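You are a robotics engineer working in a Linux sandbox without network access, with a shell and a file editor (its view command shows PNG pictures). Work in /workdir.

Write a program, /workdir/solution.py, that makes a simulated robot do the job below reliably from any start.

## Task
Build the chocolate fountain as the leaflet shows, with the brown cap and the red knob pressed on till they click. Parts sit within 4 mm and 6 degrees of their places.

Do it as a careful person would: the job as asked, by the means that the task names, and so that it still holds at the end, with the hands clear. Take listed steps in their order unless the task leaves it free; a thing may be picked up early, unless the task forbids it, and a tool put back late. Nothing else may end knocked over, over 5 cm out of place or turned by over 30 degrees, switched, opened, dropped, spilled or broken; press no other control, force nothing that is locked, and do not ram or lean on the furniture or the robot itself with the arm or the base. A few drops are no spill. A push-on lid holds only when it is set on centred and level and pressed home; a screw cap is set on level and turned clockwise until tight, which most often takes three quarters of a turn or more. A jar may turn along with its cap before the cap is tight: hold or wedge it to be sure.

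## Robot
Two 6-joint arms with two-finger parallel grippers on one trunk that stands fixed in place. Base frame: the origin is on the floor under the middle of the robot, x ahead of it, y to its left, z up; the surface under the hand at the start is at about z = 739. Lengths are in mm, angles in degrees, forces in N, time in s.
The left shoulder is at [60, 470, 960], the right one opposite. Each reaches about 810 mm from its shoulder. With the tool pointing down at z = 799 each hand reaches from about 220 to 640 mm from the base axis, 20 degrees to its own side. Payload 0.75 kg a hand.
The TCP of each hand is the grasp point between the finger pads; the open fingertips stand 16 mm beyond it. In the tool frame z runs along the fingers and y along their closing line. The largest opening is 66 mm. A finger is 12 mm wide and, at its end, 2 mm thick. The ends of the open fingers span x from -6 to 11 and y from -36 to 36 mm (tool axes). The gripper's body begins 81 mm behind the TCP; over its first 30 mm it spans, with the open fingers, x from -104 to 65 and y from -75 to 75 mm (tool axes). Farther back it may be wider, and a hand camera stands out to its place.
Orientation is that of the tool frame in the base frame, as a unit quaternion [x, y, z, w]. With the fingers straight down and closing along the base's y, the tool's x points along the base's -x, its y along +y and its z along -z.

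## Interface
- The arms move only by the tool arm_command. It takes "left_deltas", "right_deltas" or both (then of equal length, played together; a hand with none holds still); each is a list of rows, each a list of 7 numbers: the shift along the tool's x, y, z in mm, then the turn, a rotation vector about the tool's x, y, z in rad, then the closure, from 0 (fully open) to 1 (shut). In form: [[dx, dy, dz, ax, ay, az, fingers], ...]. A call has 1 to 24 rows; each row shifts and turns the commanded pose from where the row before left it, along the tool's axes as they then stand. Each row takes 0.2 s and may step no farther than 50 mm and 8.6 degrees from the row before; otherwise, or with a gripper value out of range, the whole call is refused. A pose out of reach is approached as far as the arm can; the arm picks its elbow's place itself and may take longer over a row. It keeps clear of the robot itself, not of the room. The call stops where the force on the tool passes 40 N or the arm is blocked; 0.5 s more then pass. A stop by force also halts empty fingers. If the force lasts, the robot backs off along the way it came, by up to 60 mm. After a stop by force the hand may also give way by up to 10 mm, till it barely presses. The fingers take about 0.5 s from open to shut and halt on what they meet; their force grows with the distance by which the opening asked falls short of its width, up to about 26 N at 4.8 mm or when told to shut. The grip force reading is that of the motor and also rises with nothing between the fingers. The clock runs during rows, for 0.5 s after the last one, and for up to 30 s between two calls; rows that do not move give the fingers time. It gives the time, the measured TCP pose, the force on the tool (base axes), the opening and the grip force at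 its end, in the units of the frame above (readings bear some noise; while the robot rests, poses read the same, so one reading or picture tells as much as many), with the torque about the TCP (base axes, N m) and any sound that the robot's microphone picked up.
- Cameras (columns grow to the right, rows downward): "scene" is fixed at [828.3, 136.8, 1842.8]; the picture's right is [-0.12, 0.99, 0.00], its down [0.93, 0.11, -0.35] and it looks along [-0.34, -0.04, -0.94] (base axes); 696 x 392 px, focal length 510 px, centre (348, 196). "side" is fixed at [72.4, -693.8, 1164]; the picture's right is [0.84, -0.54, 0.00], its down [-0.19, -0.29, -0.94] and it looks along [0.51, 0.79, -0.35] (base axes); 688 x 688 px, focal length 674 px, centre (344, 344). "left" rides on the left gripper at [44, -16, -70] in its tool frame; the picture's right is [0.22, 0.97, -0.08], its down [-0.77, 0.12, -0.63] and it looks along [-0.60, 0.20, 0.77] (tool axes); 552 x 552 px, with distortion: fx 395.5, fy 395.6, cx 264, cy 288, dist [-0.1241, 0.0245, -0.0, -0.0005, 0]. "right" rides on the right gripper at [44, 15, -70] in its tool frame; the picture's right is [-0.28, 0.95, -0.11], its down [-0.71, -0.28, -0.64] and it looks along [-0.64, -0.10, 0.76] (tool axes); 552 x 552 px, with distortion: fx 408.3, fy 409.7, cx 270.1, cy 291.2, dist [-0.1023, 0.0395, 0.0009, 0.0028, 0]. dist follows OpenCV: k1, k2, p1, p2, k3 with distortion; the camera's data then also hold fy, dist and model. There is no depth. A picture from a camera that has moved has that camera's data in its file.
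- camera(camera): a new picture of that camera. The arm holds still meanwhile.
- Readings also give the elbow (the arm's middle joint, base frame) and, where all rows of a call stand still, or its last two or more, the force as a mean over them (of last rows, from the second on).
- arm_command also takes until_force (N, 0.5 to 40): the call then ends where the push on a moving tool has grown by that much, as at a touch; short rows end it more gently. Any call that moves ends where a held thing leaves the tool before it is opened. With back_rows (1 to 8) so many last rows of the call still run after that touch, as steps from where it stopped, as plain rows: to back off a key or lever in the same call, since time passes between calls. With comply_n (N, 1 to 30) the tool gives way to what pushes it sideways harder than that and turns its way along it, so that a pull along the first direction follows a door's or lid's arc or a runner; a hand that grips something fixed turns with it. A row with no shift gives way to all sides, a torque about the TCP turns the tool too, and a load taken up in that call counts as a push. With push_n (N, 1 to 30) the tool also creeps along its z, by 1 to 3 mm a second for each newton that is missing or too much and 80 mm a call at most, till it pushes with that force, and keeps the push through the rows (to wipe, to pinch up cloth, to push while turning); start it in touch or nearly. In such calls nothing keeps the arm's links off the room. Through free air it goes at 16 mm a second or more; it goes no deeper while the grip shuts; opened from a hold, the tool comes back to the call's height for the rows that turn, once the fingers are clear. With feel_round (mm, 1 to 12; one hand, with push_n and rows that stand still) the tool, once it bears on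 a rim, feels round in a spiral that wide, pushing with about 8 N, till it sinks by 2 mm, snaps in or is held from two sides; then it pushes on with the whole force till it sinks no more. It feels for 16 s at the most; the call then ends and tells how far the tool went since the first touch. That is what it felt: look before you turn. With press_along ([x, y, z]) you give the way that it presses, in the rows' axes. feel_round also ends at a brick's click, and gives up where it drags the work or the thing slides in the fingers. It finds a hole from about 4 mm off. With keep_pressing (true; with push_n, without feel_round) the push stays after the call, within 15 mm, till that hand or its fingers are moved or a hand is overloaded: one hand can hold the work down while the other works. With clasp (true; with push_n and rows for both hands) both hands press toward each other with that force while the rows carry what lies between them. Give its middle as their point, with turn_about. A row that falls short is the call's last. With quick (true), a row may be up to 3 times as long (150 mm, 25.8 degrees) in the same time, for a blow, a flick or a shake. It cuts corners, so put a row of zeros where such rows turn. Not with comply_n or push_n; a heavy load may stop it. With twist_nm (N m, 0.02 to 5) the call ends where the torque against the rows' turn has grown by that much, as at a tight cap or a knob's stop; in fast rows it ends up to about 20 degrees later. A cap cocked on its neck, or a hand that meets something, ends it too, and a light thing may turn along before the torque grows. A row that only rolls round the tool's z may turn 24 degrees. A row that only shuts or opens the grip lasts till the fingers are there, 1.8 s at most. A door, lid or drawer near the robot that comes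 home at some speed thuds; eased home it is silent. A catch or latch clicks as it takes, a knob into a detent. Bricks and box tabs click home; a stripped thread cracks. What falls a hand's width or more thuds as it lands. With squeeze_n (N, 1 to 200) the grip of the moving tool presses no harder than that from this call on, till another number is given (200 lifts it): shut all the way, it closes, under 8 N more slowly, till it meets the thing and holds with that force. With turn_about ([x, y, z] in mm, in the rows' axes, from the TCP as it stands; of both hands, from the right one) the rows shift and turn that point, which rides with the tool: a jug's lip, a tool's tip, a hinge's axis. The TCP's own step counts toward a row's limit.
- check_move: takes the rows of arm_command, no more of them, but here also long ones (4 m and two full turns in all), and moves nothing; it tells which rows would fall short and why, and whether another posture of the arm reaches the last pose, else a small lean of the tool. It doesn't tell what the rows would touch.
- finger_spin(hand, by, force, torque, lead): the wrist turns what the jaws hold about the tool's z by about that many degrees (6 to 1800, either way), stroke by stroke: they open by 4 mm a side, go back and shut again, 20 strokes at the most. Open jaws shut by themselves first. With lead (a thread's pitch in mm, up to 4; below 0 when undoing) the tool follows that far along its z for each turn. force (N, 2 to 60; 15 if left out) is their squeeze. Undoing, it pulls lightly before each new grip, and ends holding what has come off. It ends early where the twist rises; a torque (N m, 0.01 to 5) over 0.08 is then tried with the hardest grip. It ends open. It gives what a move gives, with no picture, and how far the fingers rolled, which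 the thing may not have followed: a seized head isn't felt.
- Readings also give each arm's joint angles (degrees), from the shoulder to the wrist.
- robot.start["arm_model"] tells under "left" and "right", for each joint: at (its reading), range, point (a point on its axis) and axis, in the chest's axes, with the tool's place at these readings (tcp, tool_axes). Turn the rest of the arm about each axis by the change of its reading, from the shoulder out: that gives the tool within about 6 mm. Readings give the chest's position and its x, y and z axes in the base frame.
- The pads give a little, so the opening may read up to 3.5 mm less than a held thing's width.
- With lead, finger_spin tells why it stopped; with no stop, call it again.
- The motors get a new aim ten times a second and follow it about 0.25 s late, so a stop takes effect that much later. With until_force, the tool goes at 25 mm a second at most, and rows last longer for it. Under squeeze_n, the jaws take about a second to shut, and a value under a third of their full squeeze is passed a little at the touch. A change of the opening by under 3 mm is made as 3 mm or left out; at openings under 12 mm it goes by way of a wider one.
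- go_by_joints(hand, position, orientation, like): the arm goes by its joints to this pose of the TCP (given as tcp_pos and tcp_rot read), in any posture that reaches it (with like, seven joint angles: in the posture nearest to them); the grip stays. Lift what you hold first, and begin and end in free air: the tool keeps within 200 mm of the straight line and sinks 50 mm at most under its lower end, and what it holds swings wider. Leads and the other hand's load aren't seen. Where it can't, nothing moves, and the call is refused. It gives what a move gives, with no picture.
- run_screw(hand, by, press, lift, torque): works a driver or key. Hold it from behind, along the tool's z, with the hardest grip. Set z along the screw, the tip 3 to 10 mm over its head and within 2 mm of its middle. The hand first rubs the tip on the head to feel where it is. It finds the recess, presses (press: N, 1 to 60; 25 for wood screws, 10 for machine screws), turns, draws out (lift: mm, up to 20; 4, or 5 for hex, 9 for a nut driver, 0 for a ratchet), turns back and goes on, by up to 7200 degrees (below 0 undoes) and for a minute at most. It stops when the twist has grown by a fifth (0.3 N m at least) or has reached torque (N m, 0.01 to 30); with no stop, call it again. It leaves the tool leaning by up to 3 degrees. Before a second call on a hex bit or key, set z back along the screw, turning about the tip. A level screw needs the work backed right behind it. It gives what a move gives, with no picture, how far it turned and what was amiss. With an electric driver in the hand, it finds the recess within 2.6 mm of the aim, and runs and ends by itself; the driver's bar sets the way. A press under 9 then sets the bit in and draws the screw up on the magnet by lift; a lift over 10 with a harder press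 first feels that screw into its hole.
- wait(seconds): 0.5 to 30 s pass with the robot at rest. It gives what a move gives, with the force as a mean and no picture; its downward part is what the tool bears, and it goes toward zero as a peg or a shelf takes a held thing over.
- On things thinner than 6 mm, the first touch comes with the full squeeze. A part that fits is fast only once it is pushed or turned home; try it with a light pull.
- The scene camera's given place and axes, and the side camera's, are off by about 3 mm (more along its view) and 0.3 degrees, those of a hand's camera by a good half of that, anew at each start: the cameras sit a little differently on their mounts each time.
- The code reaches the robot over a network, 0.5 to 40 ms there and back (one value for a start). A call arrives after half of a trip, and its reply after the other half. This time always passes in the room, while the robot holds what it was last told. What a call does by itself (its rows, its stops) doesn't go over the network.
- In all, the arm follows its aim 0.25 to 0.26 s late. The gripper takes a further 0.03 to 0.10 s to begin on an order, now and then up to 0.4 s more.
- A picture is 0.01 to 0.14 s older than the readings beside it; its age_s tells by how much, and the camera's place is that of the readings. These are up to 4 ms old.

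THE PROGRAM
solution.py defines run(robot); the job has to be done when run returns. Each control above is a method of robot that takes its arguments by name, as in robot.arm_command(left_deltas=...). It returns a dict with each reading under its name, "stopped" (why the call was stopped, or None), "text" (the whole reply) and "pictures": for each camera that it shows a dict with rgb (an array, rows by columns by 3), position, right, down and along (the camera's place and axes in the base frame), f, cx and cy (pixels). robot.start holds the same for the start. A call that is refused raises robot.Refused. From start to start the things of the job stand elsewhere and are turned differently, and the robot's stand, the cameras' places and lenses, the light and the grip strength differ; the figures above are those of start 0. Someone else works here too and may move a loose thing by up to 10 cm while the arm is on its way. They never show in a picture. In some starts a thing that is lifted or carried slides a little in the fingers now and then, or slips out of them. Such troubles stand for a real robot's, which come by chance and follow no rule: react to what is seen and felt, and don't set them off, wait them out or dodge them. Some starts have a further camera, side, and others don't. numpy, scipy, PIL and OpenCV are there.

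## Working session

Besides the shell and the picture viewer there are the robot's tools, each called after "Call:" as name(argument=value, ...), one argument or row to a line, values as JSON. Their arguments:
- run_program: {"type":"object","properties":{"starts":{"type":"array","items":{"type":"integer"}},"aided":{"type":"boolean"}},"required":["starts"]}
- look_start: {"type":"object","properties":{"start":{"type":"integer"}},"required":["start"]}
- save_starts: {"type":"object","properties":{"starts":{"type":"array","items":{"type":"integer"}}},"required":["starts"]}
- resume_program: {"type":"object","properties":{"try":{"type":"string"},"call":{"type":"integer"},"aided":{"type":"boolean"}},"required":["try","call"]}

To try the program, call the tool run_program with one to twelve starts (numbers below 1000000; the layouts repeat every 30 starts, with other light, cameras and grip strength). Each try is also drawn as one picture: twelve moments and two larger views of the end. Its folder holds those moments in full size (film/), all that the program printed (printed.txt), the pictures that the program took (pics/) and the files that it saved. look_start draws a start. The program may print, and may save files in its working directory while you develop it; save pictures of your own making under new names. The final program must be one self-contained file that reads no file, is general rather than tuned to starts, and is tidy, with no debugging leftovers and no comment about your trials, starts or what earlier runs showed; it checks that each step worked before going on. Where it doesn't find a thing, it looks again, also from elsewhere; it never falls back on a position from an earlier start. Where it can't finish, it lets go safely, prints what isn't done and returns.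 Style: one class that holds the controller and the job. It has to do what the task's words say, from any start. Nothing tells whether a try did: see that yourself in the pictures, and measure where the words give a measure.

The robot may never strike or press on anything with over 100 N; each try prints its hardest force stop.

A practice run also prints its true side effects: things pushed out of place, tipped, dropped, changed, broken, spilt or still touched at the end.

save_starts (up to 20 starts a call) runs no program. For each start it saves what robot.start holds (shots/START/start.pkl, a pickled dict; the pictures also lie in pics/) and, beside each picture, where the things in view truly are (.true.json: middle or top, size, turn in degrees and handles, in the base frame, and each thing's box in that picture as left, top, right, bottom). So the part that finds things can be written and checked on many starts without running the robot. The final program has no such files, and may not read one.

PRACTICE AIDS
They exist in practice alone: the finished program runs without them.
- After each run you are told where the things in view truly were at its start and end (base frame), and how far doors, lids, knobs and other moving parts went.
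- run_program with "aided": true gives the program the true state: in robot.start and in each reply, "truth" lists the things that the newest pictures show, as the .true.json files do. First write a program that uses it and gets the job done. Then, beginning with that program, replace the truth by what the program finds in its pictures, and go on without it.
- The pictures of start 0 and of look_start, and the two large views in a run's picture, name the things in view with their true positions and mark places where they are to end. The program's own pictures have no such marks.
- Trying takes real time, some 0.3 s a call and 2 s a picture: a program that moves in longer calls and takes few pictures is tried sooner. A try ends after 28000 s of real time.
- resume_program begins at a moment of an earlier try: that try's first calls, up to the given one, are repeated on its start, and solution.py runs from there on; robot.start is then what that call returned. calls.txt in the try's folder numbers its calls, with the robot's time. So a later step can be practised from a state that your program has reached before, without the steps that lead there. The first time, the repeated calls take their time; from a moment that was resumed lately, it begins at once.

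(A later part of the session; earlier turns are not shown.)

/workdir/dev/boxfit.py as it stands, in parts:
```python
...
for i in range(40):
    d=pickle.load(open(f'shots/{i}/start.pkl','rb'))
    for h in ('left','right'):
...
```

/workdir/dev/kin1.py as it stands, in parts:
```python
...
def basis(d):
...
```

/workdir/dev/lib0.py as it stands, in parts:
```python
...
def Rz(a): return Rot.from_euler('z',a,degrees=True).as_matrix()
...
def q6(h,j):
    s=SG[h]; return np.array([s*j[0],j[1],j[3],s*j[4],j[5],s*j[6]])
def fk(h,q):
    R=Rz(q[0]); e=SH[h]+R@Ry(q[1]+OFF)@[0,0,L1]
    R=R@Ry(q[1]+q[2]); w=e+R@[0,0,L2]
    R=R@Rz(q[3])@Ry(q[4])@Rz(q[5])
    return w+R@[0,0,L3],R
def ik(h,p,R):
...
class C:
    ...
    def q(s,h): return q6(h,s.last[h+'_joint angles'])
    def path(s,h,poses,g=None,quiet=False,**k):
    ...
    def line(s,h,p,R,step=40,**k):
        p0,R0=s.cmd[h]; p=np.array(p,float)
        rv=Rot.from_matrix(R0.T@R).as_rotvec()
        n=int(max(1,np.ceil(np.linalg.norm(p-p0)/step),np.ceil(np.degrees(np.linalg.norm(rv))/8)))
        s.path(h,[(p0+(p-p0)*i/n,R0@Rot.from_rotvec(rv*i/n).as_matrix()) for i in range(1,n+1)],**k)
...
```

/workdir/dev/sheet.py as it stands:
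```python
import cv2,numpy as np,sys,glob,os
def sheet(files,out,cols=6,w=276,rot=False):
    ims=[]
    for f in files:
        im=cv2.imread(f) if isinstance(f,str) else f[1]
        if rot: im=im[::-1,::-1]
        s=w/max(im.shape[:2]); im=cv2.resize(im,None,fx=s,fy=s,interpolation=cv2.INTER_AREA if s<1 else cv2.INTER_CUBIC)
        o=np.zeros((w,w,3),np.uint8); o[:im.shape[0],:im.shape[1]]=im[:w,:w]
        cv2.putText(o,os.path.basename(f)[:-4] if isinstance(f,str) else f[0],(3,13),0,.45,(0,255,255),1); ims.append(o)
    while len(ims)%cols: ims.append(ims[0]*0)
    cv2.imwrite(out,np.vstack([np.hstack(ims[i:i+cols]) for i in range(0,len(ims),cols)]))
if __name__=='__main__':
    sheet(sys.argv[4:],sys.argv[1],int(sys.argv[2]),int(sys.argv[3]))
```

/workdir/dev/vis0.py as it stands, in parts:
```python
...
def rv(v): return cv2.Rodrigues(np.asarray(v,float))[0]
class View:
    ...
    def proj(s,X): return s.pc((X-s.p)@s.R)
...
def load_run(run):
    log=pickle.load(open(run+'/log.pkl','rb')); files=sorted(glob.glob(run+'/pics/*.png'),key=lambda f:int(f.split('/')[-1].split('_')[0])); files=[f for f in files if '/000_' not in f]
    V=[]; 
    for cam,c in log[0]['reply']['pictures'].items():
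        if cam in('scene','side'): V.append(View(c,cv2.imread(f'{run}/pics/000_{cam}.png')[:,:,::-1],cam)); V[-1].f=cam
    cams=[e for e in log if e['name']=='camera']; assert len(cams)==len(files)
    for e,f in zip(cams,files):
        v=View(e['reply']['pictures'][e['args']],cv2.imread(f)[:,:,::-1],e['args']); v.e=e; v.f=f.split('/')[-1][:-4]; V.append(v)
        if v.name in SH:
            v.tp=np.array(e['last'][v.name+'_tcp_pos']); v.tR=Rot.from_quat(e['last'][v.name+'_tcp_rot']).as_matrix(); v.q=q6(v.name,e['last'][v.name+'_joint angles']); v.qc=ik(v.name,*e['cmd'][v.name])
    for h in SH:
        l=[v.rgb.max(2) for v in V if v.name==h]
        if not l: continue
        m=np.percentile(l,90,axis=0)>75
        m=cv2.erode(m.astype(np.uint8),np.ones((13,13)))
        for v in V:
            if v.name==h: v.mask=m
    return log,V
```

Call:
run_program(
  starts=[3],
  aided=true,
)

```text
start 3: the program ran to its end; ended at 56 s after 62 calls; force stops 0; side effects: none; picture: runs/006_start3/film.png
truly, at the start (base frame, mm): fountain base middle [450.0, 20.0, 775.0], turned -78.0 degrees; fountain basin middle [342.0, 251.0, 748.0], turned 1.0 degrees; shaft seal middle [452.0, 440.0, 737.0], turned 172.0 degrees; tower tube middle [617.0, 322.0, 795.0], turned 1.0 degrees; long spacer middle [380.0, 362.0, 748.0], turned 56.0 degrees; large tier middle [590.0, -291.0, 746.0], turned -143.0 degrees; short spacer middle [534.0, 263.0, 744.0], turned -106.0 degrees; medium tier middle [444.0, -261.0, 746.0], turned 15.0 degrees; short spacer middle [460.0, 182.0, 744.0], turned -73.0 degrees; small tier middle [586.0, -424.0, 746.0], turned -168.0 degrees; tower crown middle [477.0, -399.0, 744.0], turned -168.0 degrees; white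 auger middle [580.0, 182.0, 819.0], turned -29.0 degrees; auger guide middle [512.0, 363.0, 746.0], turned -19.0 degrees; skewer cup middle [717.0, -384.0, 765.0], turned -83.0 degrees; auger cap middle [313.0, -93.0, 742.0], turned 44.0 degrees; switch knob middle [576.0, 92.0, 740.0], turned -93.0 degrees
truly, at the end (base frame, mm): fountain base middle [450.0, 20.0, 775.0], turned -78.0 degrees; fountain basin middle [342.0, 251.0, 748.0], turned 1.0 degrees; shaft seal middle [452.0, 440.0, 737.0], turned 172.0 degrees; tower tube middle [617.0, 322.0, 795.0], turned 1.0 degrees; long spacer middle [380.0, 362.0, 748.0], turned 56.0 degrees; large tier middle [590.0, -291.0, 746.0], turned -143.0 degrees; short spacer middle [534.0, 263.0, 744.0], turned -106.0 degrees; medium tier middle [444.0, -261.0, 746.0], turned 15.0 degrees; short spacer middle [460.0, 182.0, 744.0], turned -73.0 degrees; small tier middle [586.0, -424.0, 746.0], turned -168.0 degrees; tower crown middle [477.0, -399.0, 744.0], turned -168.0 degrees; white auger middle [580.0, 182.0, 819.0], turned -29.0 degrees; auger guide middle [512.0, 363.0, 746.0], turned -19.0 degrees; skewer cup middle [717.0, -384.0, 765.0], turned -83.0 degrees; auger cap middle [313.0, -93.0, 742.0], turned 44.0 degrees; switch knob middle [576.0, 92.0, 740.0], turned -93.0 degrees
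1.11 1.3  1.21 0.56] [1.2, -0.2, -3.0] [-0.01, -0.07, -0.06]
s cmd [0.5 0.5 0.5 0.5 0.5 0.5] q [0.71 1.91 0.55 1.23 1.15 0.28] [0.5, 0.4, -2.8] [-0.01, -0.05, -0.05]
s cmd [0.4 0.4 0.4 0.4 0.4 0.4] q [0.65 1.79 0.51 0.87 1.04 0.05] [1.8, -0.1, -2.9] [0.04, -0.03, -0.03]
s cmd [0.3 0.3 0.3 0.3 0.3 0.3] q [0.68 1.52 0.6  0.61 0.62 0.32] [1.4, -1.0, -2.0] [-0.02, 0.03, 0.0]
s cmd [0.2 0.2 0.2 0.2 0.2 0.2] q [ 0.47  1.47  0.5   0.66  0.73 -0.02] [-0.3, 0.6, -3.2] [-0.05, -0.02, -0.07]
s cmd [0. 0. 0. 0. 0. 0.] q [0.35 1.39 0.27 0.28 0.37 0.  ] [0.3, 0.3, -3.6] [0.04, 0.0, 0.0]
s cmd [-1. -1. -1. -1. -1. -1.] q [-0.96  0.45 -1.   -0.19 -0.02 -1.24] [0.7, -0.3, -3.0] [0.13, 0.02, -0.04]
s cmd [-1. -1. -1. -1. -1. -1.] q [-0.96  0.44 -1.01 -0.19 -0.   -1.24] [1.0, 0.5, -3.0] [0.09, -0.02, -0.06]
s cmd [-3. -3. -3. -3. -3. -3.] q [-2.93 -1.78 -2.6  -2.3  -2.49 -3.07] [0.3, -0.7, -3.0] [0.12, -0.01, 0.02]
s cmd [-3. -3. -3. -3. -3. -3.] q [-2.94 -1.75 -2.74 -2.28 -2.37 -3.09] [1.0, -0.6, -2.1] [0.07, 0.01, -0.06]
s cmd [0. 0. 0. 0. 0. 0.] q [-0.14 -0.03 -0.79  0.07  0.29 -0.42] [0.0, 1.1, 0.9] [-0.09, 0.02, 0.04]
l [470.  40. 960.] err [ 0.5 -2.5  4.8] dq [-0.14  0.05 -0.92  0.1   0.57 -0.4 ] None [-0.4, 0.5, 1.2] 65.9 32.8 {}
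l [470.  40. 960.] err [ 0.4 -2.   3.3] dq [-0.14  0.05 -0.52  0.2   0.17 -0.5 ] None [1.4, -1.7, 1.2] 46.1 34.4 {}
l [470.  40. 960.] err [ 0.  -1.8  2.6] dq [-0.14  0.05 -0.42  0.2   0.17 -0.5 ] None [1.4, -1.4, 0.9] 20.0 36.0 {}
l [470.  40. 960.] err [-0.2 -1.7  2.4] dq [-0.14  0.05 -0.42  0.1   0.17 -0.5 ] None [-2.7, 2.2, 1.1] 0.0 37.7 {}
l [400.  80. 960.] err [1.4 1.9 0.4] dq [ 0.22 -0.37  0.5   0.2  -0.33  0.1 ] None [-5.0, 6.6, -1.4] 65.8 39.2 {}
r [ 330. -130. 1000.] err [ 1.1 -2.5  6.1] dq [-0.45 -0.9  -0.04  2.    0.44 -1.9 ] None [0.1, 0.0, 2.5] 65.9 41.4 {}
l [400.  80. 960.] err [1.4 2.6 1.1] dq [ 0.22 -0.07 -0.1   0.3   0.47  0.35] None [-4.1, 4.2, -1.0] 65.8 43.1 {}
l [400.  80. 960.] err [1.4 2.3 1.1] dq [ 0.22  0.13 -0.3   0.3   0.57  0.3 ] None [-2.2, 2.9, -0.5] 65.8 44.8 {}
l [400.  80. 960.] err [1.3 1.9 1. ] dq [ 0.22  0.13 -0.3   0.2   0.47  0.55] None [-1.2, 2.6, -0.7] 65.8 46.6 {}
l [400.  80. 960.] err [1.3 1.6 1.2] dq [ 0.22  0.13 -0.4   0.2   0.47  3.  ] None [-3.2, 3.2, -1.2] 65.8 48.3 {}
l [400.  80. 960.] err [2.1 0.8 1.1] dq [ 0.22  0.13 -0.4   0.1   0.17  2.5 ] None [-1.5, 0.7, -0.2] 0.0 51.0 {}
l [400.  80. 960.] err [2.1 1.3 0.1] dq [ 0.22  0.13 -0.2   0.2   0.17  2.5 ] None [-0.9, 1.5, -0.2] 46.1 56.2 {}
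```

```bash
cd /workdir && R=$(ls -d runs/* | tail -1); head -35 $R/printed.txt | sed -E 's/cmd \[ *([-0-9.]+)[^]]*\]/\1/'; python3 - <<EOF
import sys; sys.path.insert(0,'dev')
from sheet import *
sheet([(f[-13:-4],(255*(cv2.imread(f)/255.)**.55).astype(np.uint8)) for f in sorted(glob.glob('$R/pics/*.png'))[4:]],'tmp/a.png',4,450,True)
EOF
```

```text
arr 0. q [ 0.28 -0.18  0.31  0.22  0.64 -0.53] [-3.6, 4.6, -0.4] [0.04, 0.04, 0.06]
zero 0. q [ 0.3  -0.18  0.24  0.27  0.49 -0.38] [-3.3, 4.2, 0.2] [0.03, 0.12, 0.01]
zero 0. q [ 0.3  -0.18  0.24  0.27  0.49 -0.38] [-4.0, 3.2, -0.6] [0.03, 0.09, 0.05]
wait 0. q [ 0.3  -0.18  0.24  0.27  0.49 -0.38] [-3.0, 2.9, -0.1] [0.05, 0.1, 0.05]
s 0.25 q [ 0.3   0.15  0.31  0.54  0.6  -0.21] [-3.9, 3.9, -0.9] [-0.09, 0.04, 0.07]
s 0.5 q [0.32 0.31 0.3  0.12 0.65 0.7 ] [-2.6, 1.6, 0.5] [0.01, 0.0, 0.04]
s 0.75 q [0.53 0.64 0.27 0.65 1.25 0.74] [-1.6, 1.0, 1.1] [-0.1, 0.0, 0.06]
s 1. q [0.76 0.76 1.04 0.95 1.27 0.97] [-3.4, 3.9, -0.5] [-0.05, -0.04, -0.08]
s 1.25 q [1.04 1.04 1.04 1.06 1.59 1.25] [-2.0, 0.9, 0.8] [0.05, 0.02, 0.02]
s 1.5 q [1.25 1.26 1.35 1.38 1.64 1.56] [-1.5, 2.0, 0.3] [-0.06, -0.04, -0.02]
s 1.75 q [1.56 1.37 1.71 1.5  1.65 2.02] [-1.5, 0.3, 0.6] [-0.05, -0.05, 0.07]
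s 2. q [1.7  1.75 1.69 2.21 2.33 1.88] [-1.9, 0.5, 0.3] [-0.06, -0.03, -0.07]
s 2.1 q [1.78 1.86 1.94 2.41 2.14 1.84] [1.9, -2.7, 0.8] [0.08, 0.06, 0.0]
s 2.2 q [2.03 1.94 2.   1.86 2.27 2.5 ] [-0.2, 0.0, 0.1] [0.0, -0.03, 0.0]
s 2.3 q [2.08 1.93 2.32 2.61 2.17 2.12] [-0.4, -0.1, 0.9] [0.02, -0.03, -0.01]
s 2.4 q [2.15 2.01 2.42 2.45 2.22 2.24] [0.4, -0.6, 1.2] [0.06, 0.04, 0.1]
s 3. q [2.84 2.73 2.49 2.76 3.4  3.06] [-0.9, 0.9, 1.7] [-0.06, 0.0, 0.03]
s 3. q [2.8  2.76 2.44 2.97 3.46 2.78] [-1.2, 0.2, 1.4] [-0.09, -0.02, 0.08]
s 2.5 q [2.8  2.77 2.45 2.58 2.96 2.89] [0.3, 0.7, 0.3] [0.04, -0.01, -0.07]
s 2. q [2.34 2.77 2.46 2.24 2.02 2.44] [1.5, -1.2, -1.7] [0.11, 0.02, -0.08]
s 1.5 q [1.89 2.75 2.01 1.65 1.71 2.04] [0.8, 0.6, -2.3] [0.08, -0.01, -0.04]
s 1.25 q [1.61 2.43 1.74 1.55 1.6  1.77] [0.4, -0.2, -2.9] [0.04, -0.07, -0.1]
s 1. q [1.22 2.23 1.33 1.56 1.56 0.68] [0.4, 0.1, -4.0] [0.03, -0.02, 0.0]
s 0.75 q [0.97 2.01 1.11 1.3  1.21 0.56] [1.2, -0.2, -3.0] [-0.01, -0.07, -0.06]
s 0.5 q [0.71 1.91 0.55 1.23 1.15 0.28] [0.5, 0.4, -2.8] [-0.01, -0.05, -0.05]
s 0.4 q [0.65 1.79 0.51 0.87 1.04 0.05] [1.8, -0.1, -2.9] [0.04, -0.03, -0.03]
s 0.3 q [0.68 1.52 0.6  0.61 0.62 0.32] [1.4, -1.0, -2.0] [-0.02, 0.03, 0.0]
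s 0.2 q [ 0.47  1.47  0.5   0.66  0.73 -0.02] [-0.3, 0.6, -3.2] [-0.05, -0.02, -0.07]
s 0. q [0.35 1.39 0.27 0.28 0.37 0.  ] [0.3, 0.3, -3.6] [0.04, 0.0, 0.0]
s -1. q [-0.96  0.45 -1.   -0.19 -0.02 -1.24] [0.7, -0.3, -3.0] [0.13, 0.02, -0.04]
s -1. q [-0.96  0.44 -1.01 -0.19 -0.   -1.24] [1.0, 0.5, -3.0] [0.09, -0.02, -0.06]
s -3. q [-2.93 -1.78 -2.6  -2.3  -2.49 -3.07] [0.3, -0.7, -3.0] [0.12, -0.01, 0.02]
s -3. q [-2.94 -1.75 -2.74 -2.28 -2.37 -3.09] [1.0, -0.6, -2.1] [0.07, 0.01, -0.06]
s 0. q [-0.14 -0.03 -0.79  0.07  0.29 -0.42] [0.0, 1.1, 0.9] [-0.09, 0.02, 0.04]
l [470.  40. 960.] err [ 0.5 -2.5  4.8] dq [-0.14  0.05 -0.92  0.1   0.57 -0.4 ] None [-0.4, 0.5, 1.2] 65.9 32.8 {}
```

View /workdir/tmp/a.png

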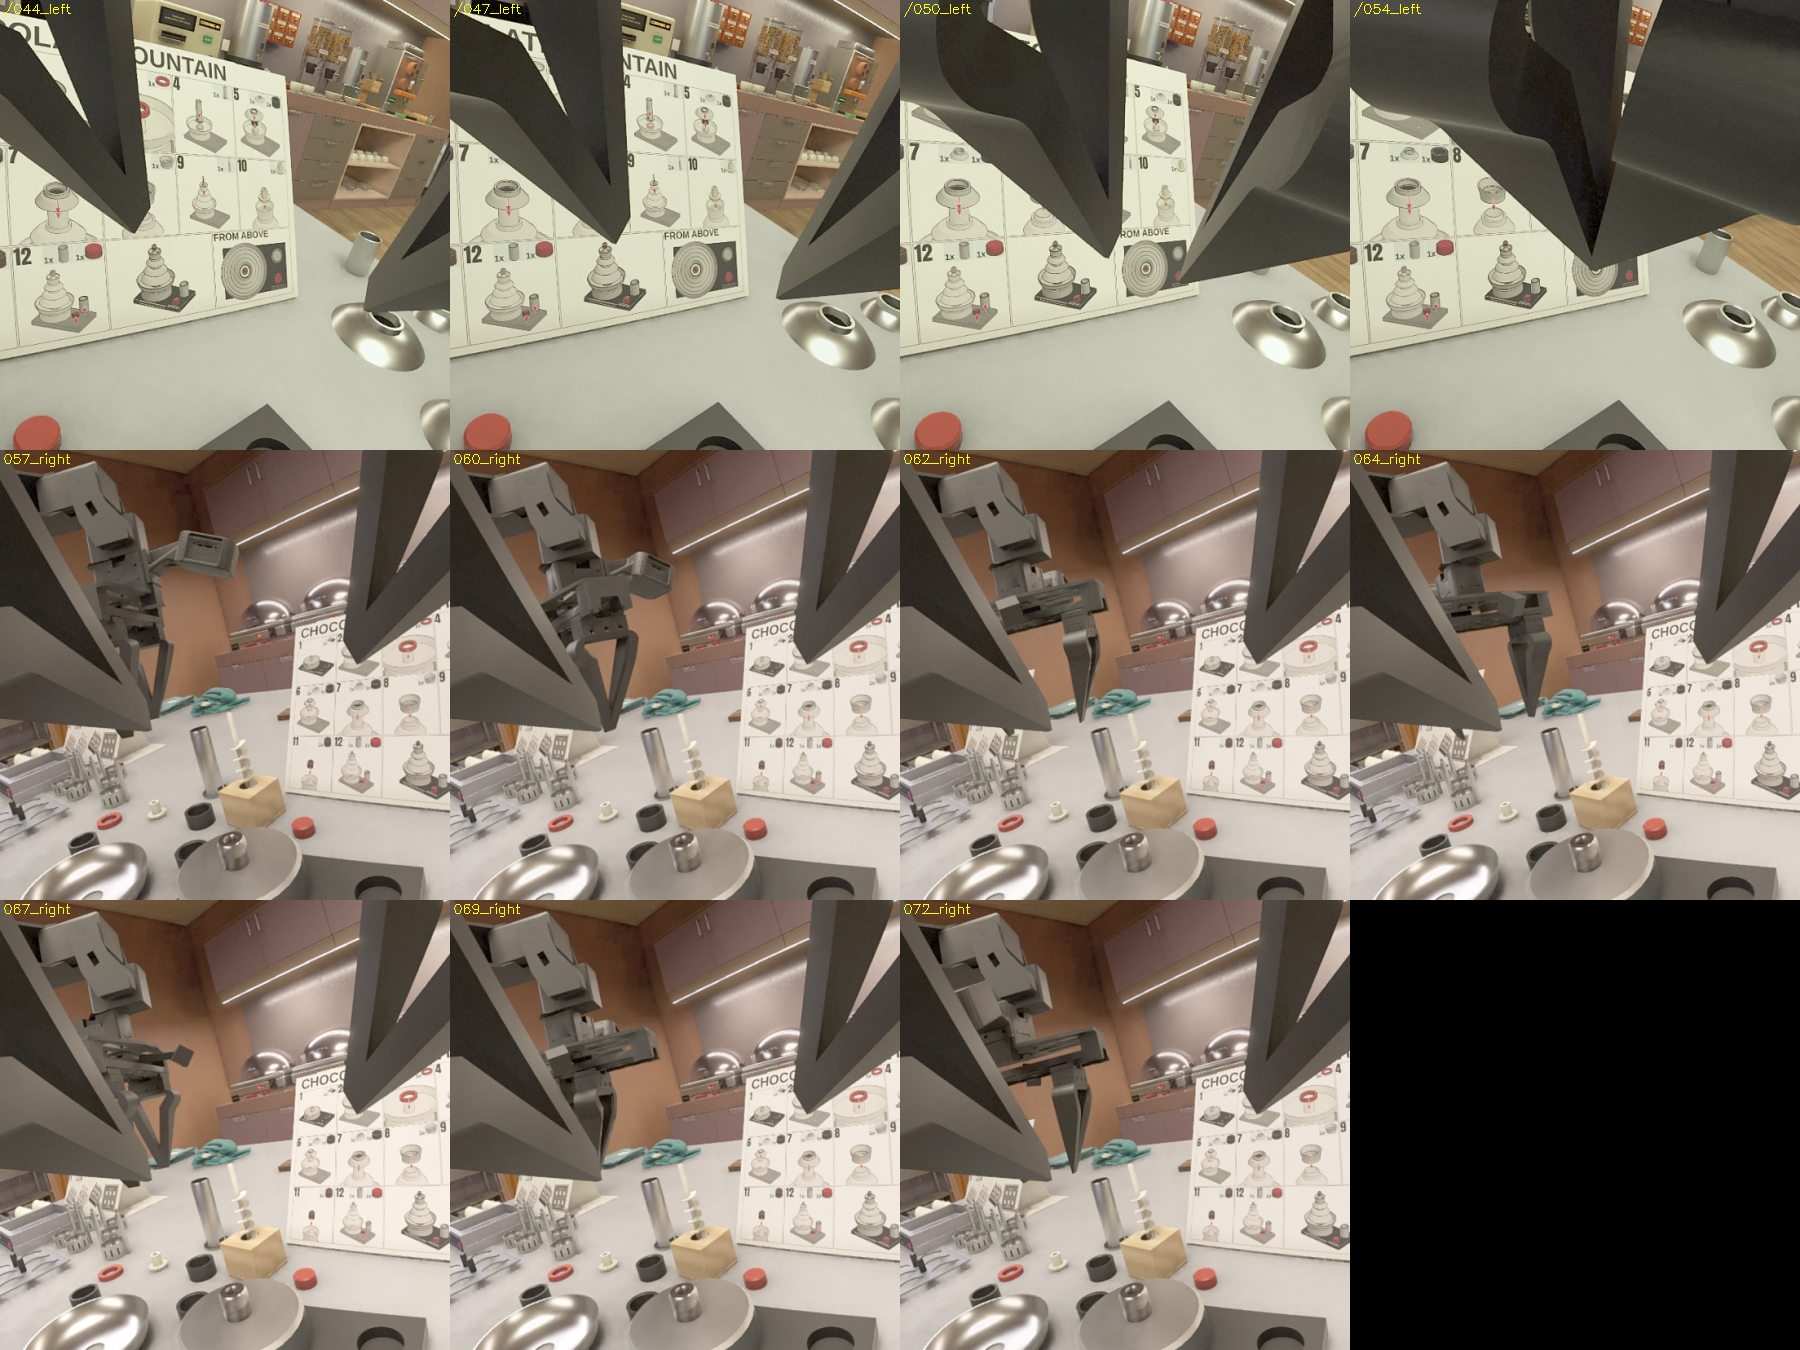

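```bash
cd /workdir && python3 - <<'EOF'
import sys; sys.path.insert(0,'dev')
from lib0 import *
log=pickle.load(open('runs/006_start3/log.pkl','rb')); h='left'
q0=ik(h,*log[2]['cmd'][h])
for e in log[2:36]:
    r=e['reply']; qc=ik(h,*e['cmd'][h]); q=q6(h,r[h+'_joint angles']); A=Rz(q[0])
    print('%5.2f'%(qc-q0)[0],q-qc,A.T@(r[h+'_tcp_pos']-e['cmd'][h][0]),A.T@(fk(h,q)[0]-r[h+'_tcp_pos']),(A.T@r[h+'_force']).round(1),r['t'],r['right_joint angles'])
EOF
```

```text
 0.00 [ 0.26 -0.15  0.28  0.2   0.67 -0.4 ] [-3.11  3.41 -1.6 ] [ 0.01 -0.21 -0.16] [-5.8  0.6 -0.4] 4.3 [35.3, -11.7, 0.0, 110.7, 0.5, 80.9, 0.2]
 0.00 [ 0.26 -0.15  0.28  0.3   0.47 -0.4 ] [-2.4  3.7 -0.8] [-0.11 -0.28 -0.57] [-5.3  0.5  0.2] 5.0 [35.3, -11.7, 0.0, 110.7, 0.5, 80.9, 0.2]
 0.00 [ 0.26 -0.15  0.28  0.3   0.47 -0.4 ] [-2.4  3.7 -0.8] [-0.11 -0.28 -0.57] [-5.1 -0.7 -0.6] 5.7 [35.3, -11.7, 0.0, 110.7, 0.5, 80.9, 0.2]
 0.25 [ 0.01 -0.1   0.03  0.35  0.42 -0.45] [-1.28  1.17 -0.06] [-0.06 -0.22  0.05] [-5.5 -0.1 -0.9] 10.0 [35.3, -11.7, 0.0, 110.7, 0.5, 80.9, 0.2]
 0.50 [-0.24 -0.15 -0.22 -0.3   0.17  0.1 ] [ 0.43 -2.69  3.05] [ 0.05 -0.42 -0.32] [-3.  -0.8  0.5] 10.7 [35.3, -11.7, 0.0, 110.7, 0.5, 80.9, 0.2]
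 0.75 [-0.19 -0.1  -0.47 -0.15  0.52  0.05] [ 0.7  -2.47  3.53] [-0.14  0.23 -0.25] [-1.8 -0.4  1.1] 11.4 [35.3, -11.7, 0.0, 110.7, 0.5, 80.9, 0.2]
 1.00 [-0.24 -0.25  0.08  0.1   0.27 -0.1 ] [-0.88 -2.61  1.67] [-0.19  0.44 -0.18] [-5.2  0.3 -0.5] 12.2 [35.3, -11.7, 0.0, 110.7, 0.5, 80.9, 0.2]
 1.25 [-0.19 -0.2  -0.17 -0.25  0.32  0.15] [ 0.   -2.57  2.88] [-0.11  0.11 -0.29] [-2.  -0.8  0.8] 12.9 [35.3, -11.7, 0.0, 110.7, 0.5, 80.9, 0.2]
 1.50 [-0.24 -0.25 -0.12 -0.1   0.17  0.  ] [ 0.38 -2.81  3.16] [-0.21  0.19 -0.13] [-2.5  0.3  0.3] 13.6 [35.3, -11.7, 0.0, 110.7, 0.5, 80.9, 0.2]
 1.75 [-0.19 -0.3  -0.17 -0.25  0.12  0.25] [ 0.68 -2.48  4.2 ] [-0.08  0.02 -0.26] [-1.3 -0.8  0.6] 14.4 [35.3, -11.7, 0.0, 110.7, 0.5, 80.9, 0.2]
 2.00 [-0.34 -0.15 -0.42  0.3   0.37 -0.1 ] [ 0.68 -2.49  4.11] [ 0.3  -0.17 -0.42] [-1.7 -1.   0.3] 15.1 [35.3, -11.7, 0.0, 110.7, 0.5, 80.9, 0.2]
 2.10 [-0.34 -0.25 -0.12  0.3   0.07 -0.2 ] [ 0.84 -2.46  3.44] [-0.27 -0.22 -0.23] [ 3.2 -0.6  0.8] 15.8 [35.3, -11.7, 0.0, 110.7, 0.5, 80.9, 0.2]
 2.20 [-0.24 -0.25 -0.22 -0.3   0.17  0.2 ] [ 0.93 -2.5   3.77] [-0.21 -0.57 -0.12] [-0.1 -0.1  0.1] 16.5 [35.3, -11.7, 0.0, 110.7, 0.5, 80.9, 0.2]
 2.30 [-0.24 -0.35 -0.02  0.3  -0.03 -0.2 ] [ 0.62 -1.54  3.89] [-0.15 -0.13 -0.18] [-0.2 -0.4  0.9] 17.3 [35.3, -11.7, 0.0, 110.7, 0.5, 80.9, 0.2]
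 2.40 [-0.14 -0.35 -0.02 -0.1  -0.13  0.1 ] [ 0.79 -2.36  4.11] [-0.02  0.74 -0.27] [ 0.7 -0.2  1.2] 18.0 [35.3, -11.7, 0.0, 110.7, 0.5, 80.9, 0.2]
 3.00 [-0.14 -0.25 -0.52 -0.1   0.47 -0.1 ] [ 1.52 -2.12  5.28] [-0.17  0.58 -0.19] [-1.3  0.   1.7] 18.8 [35.3, -11.7, 0.0, 110.7, 0.5, 80.9, 0.2]
 3.00 [-0.14 -0.25 -0.52 -0.1   0.47 -0.1 ] [ 1.59 -2.05  5.28] [-0.25  0.51 -0.19] [-1.  -0.7  1.4] 19.5 [35.3, -11.7, 0.0, 110.7, 0.5, 80.9, 0.2]
 2.50 [ 0.26  0.25 -0.12  0.1   0.47  0.4 ] [-1.44  3.24 -3.08] [ 0.34 -0.31  0.6 ] [-0.3  0.7  0.3] 20.2 [35.3, -11.7, 0.0, 110.7, 0.5, 80.9, 0.2]
 2.00 [0.36 0.75 0.38 0.2  0.17 0.5 ] [ -2.84   4.   -10.79] [-0.08  0.16  0.44] [ 1.9  0.2 -1.7] 20.9 [35.3, -11.7, 0.0, 110.7, 0.5, 80.9, 0.2]
 1.50 [0.36 1.25 0.48 0.2  0.27 0.6 ] [ -3.83   4.29 -16.44] [-0.06 -0.1   0.09] [ 0.2  1.  -2.3] 21.6 [35.3, -11.7, 0.0, 110.7, 0.5, 80.9, 0.2]
 1.25 [0.31 1.2  0.43 0.25 0.42 0.55] [ -3.95   4.37 -15.82] [ 0.02 -0.56 -0.03] [ 0.4  0.1 -2.9] 22.3 [35.3, -11.7, 0.0, 110.7, 0.5, 80.9, 0.2]
 1.00 [ 0.26  1.25  0.28  0.5   0.57 -0.2 ] [ -3.74   3.61 -15.73] [0.17 0.28 0.05] [ 0.2  0.4 -4. ] 23.1 [35.3, -11.7, 0.0, 110.7, 0.5, 80.9, 0.2]
 0.75 [ 0.21  1.3   0.23  0.65  0.62 -0.25] [ -3.46   3.58 -16.17] [0.08 0.14 0.15] [ 1.   0.7 -3. ] 23.8 [35.3, -11.7, 0.0, 110.7, 0.5, 80.9, 0.2]
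 0.50 [ 0.16  1.45  0.08  0.8   0.67 -0.3 ] [ -2.56   3.85 -16.05] [-0.22 -0.3  -0.65] [ 0.1  0.6 -2.8] 24.5 [35.3, -11.7, 0.0, 110.7, 0.5, 80.9, 0.2]
 0.40 [ 0.26  1.35  0.18  0.4   0.67 -0.2 ] [ -2.71   3.7  -16.27] [-0.42 -0.05 -0.14] [ 1.3  1.2 -2.9] 25.2 [35.3, -11.7, 0.0, 110.7, 0.5, 80.9, 0.2]
 0.30 [ 0.36  1.25  0.28  0.4   0.37 -0.1 ] [ -2.52   4.63 -15.29] [-0.08  0.05 -0.25] [ 1.7  0.3 -2. ] 25.9 [35.3, -11.7, 0.0, 110.7, 0.5, 80.9, 0.2]
 0.20 [ 0.26  1.25  0.28  0.5   0.57 -0.2 ] [ -3.08   3.9  -16.12] [-0.06 -0.02  0.18] [-0.6  0.2 -3.2] 26.6 [35.3, -11.7, 0.0, 110.7, 0.5, 80.9, 0.2]
 0.00 [0.36 1.35 0.28 0.3  0.37 0.1 ] [ -2.41   4.27 -17.  ] [-0.05  0.18  0.33] [-0.   0.4 -3.6] 27.4 [35.3, -11.7, 0.0, 110.7, 0.5, 80.9, 0.2]
-1.00 [ 0.06  1.45  0.08  0.8   0.87 -0.2 ] [ -2.45   2.21 -17.18] [-0.03  0.22 -0.42] [ 0.7  0.3 -3. ] 28.1 [35.3, -11.7, 0.0, 110.7, 0.5, 80.9, 0.2]
-1.00 [ 0.06  1.45 -0.02  0.8   0.87 -0.2 ] [ -2.45   2.21 -17.08] [0.38 0.22 0.19] [ 0.3  1.1 -3. ] 28.8 [35.3, -11.7, 0.0, 110.7, 0.5, 80.9, 0.2]
-3.00 [0.06 1.25 0.38 0.5  0.67 0.2 ] [ -1.58   2.13 -17.33] [-0.31 -0.47 -0.52] [ 0.7 -0.2 -3. ] 29.7 [35.3, -11.7, 0.0, 110.7, 0.5, 80.9, 0.2]
-3.00 [0.06 1.25 0.28 0.5  0.67 0.2 ] [ -1.37   2.07 -16.83] [-0.17 -0.42 -0.27] [ 1.1  0.4 -2.1] 30.4 [35.3, -11.7, 0.0, 110.7, 0.5, 80.9, 0.2]
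 0.00 [-0.14  0.05 -0.92  0.1   0.47 -0.5 ] [ 2.44 -1.35  5.3 ] [ 0.03  0.17 -0.27] [-0.8  0.8  0.9] 31.3 [35.3, -11.7, 0.0, 110.7, 0.5, 80.9, 0.2]
 0.00 [-0.14  0.05 -0.92  0.1   0.57 -0.4 ] [ 2.16 -1.36  4.8 ] [0.03 0.17 0.03] [-1.1 -0.5  1. ] 32.0 [35.3, -11.7, 0.0, 110.7, 0.5, 80.9, 0.2]
```

```bash
cd /workdir && cat > dev/grip1.py <<'EOF'
from geo import *
from kin1 import basis
X={'left':np.array([0.67,-0.24,0.26,-1.92,1.67,0.69,-2.46,0.48,4.49,6.97,0.99,0.38,-0.19,0.14]),'right':np.array([0.86,0.29,0.22,-2.29,1.06,0.42,3.14,1.57,-4.25,4.83,0.4,0.13,-0.18,-0.43])}
log,V=load_run('runs/006_start3'); K=['joint','tooltr','basetr','baserot']
def true(h,last,p,R,cam):
    d=dict(h=h,qr=q6(h,last[h+'_joint angles']),p=p,tp=np.array(last[h+'_tcp_pos']),tR=Rot.from_quat(last[h+'_tcp_rot']).as_matrix()); d['qc']=d['qr']
    B=basis(d); x=X[h].copy()
    if not cam: x[6:9]=0
    y=np.array([b for k in K for b in B[k]]).T@x; return p+y[:3],rv(y[3:])@R
out=[]
for v in V[2:]:
    l=v.e['last']; v.p,v.R=true(v.name,l,v.p0,v.R0,True)
    p,R=true('left',l,np.array(l['left_tcp_pos']),Rot.from_quat(l['left_tcp_rot']).as_matrix(),False); gap=l['left_finger_gap']
    eye=R.T@(v.p-p); print(v.f,eye,gap)
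    def rect(ax,val,a0,a1,z0,z1,k):
        A,Z=np.meshgrid(np.arange(a0,a1,1/k),np.arange(z0,z1,1/k)); P=np.c_[A.ravel(),A.ravel(),Z.ravel()]; P[:,ax]=val
        u=v.proj(P@R.T+p).reshape(*A.shape,2).astype(np.float32); im=(255*(cv2.remap(v.rgb[:,:,::-1].copy(),u,None,cv2.INTER_CUBIC)/255.)**.5).astype(np.uint8)
        st=20 if k<5 else 10; o=im.copy()
        for a in range(a0,a1,st): cv2.line(o,(int((a-a0)*k),0),(int((a-a0)*k),999),(0,255,0) if a else (0,0,255)); cv2.putText(im,str(a),(int((a-a0)*k),30),0,.4,(255,0,0))
        for z in range(z0,z1,st): cv2.line(o,(0,int((z-z0)*k)),(999,int((z-z0)*k)),(0,255,0) if z else (0,0,255)); cv2.putText(im,str(z),(0,int((z-z0)*k)),0,.4,(255,0,0))
        out.append((v.f,cv2.addWeighted(im,.75,o,.25,0)))
    if v.f[:3]=='044': rect(1,gap/2,-60,60,-90,30,5)
    if v.f[:3] in('057','060'): rect(1,0,-140,140,-240,40,2.2)
    if v.f[:3] in('060',): rect(1,-gap/2,-60,60,-90,30,5)
    if v.f[:3] in('062','064'): rect(0,0,-140,140,-240,40,2.2)
sheet(out,'tmp/a.png',3,600)
EOF
python3 dev/grip1.py
```

```text
044_left [ 50.22 -10.81 -71.91] 65.9
047_left [ 50.62 -10.96 -71.83] 46.1
050_left [ 50.58 -11.14 -71.48] 20.0
054_left [ 50.47 -11.   -71.65] 0.0
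057_right [-118.41 -297.    -34.03] 65.8
060_right [ 123.01 -295.17  -34.29] 65.8
062_right [ 294.68 -123.48  -34.49] 65.8
064_right [296.79 117.23 -34.59] 65.8
067_right [141.37 285.89 -33.42] 65.8
069_right [ 291.36 -128.99  -33.2 ] 0.0
072_right [-291.78  129.28  -33.73] 46.1
```

View /workdir/tmp/a.png

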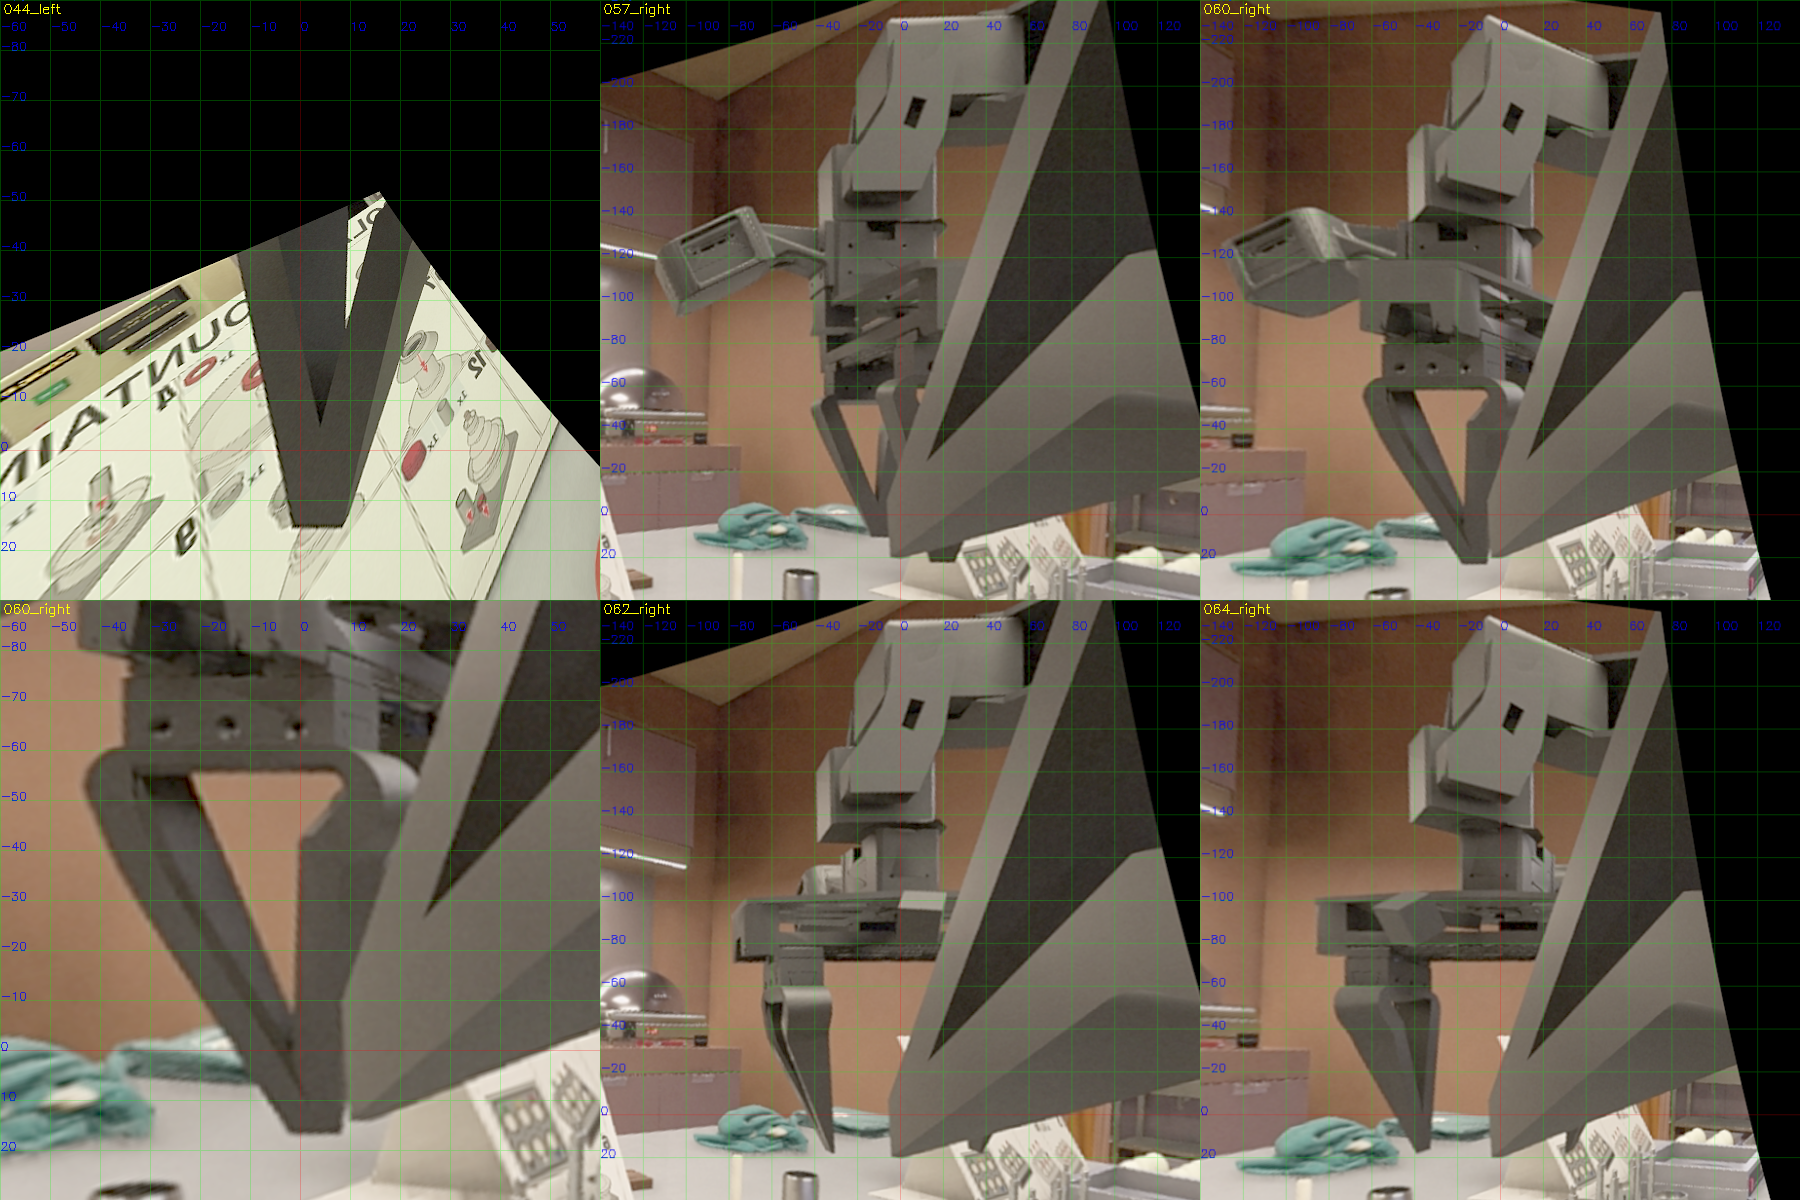

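```bash
cd /workdir && python3 - <<'EOF'
import sys; sys.path.insert(0,'dev')
from geo import *
out=[]
for i in range(30):
    c=pickle.load(open(f'shots/{i}/start.pkl','rb'))['pictures']['scene']; v=View(c,c['rgb'])
    Y,X=np.meshgrid(np.arange(820,-640,-3.7),np.arange(1020,100,-3.7)); u=v.proj(np.c_[X.ravel(),Y.ravel(),0*X.ravel()+750]).reshape(*X.shape,2).astype(np.float32)
    im=cv2.remap(c['rgb'][:,:,::-1].copy(),u,None,cv2.INTER_LINEAR); cv2.putText(im,str(i),(3,15),0,.5,(0,255,255)); out.append(im)
cv2.imwrite('tmp/a.png',np.vstack([np.hstack(out[j:j+5]) for j in range(0,30,5)]))
EOF
```

```text
(no output)
```

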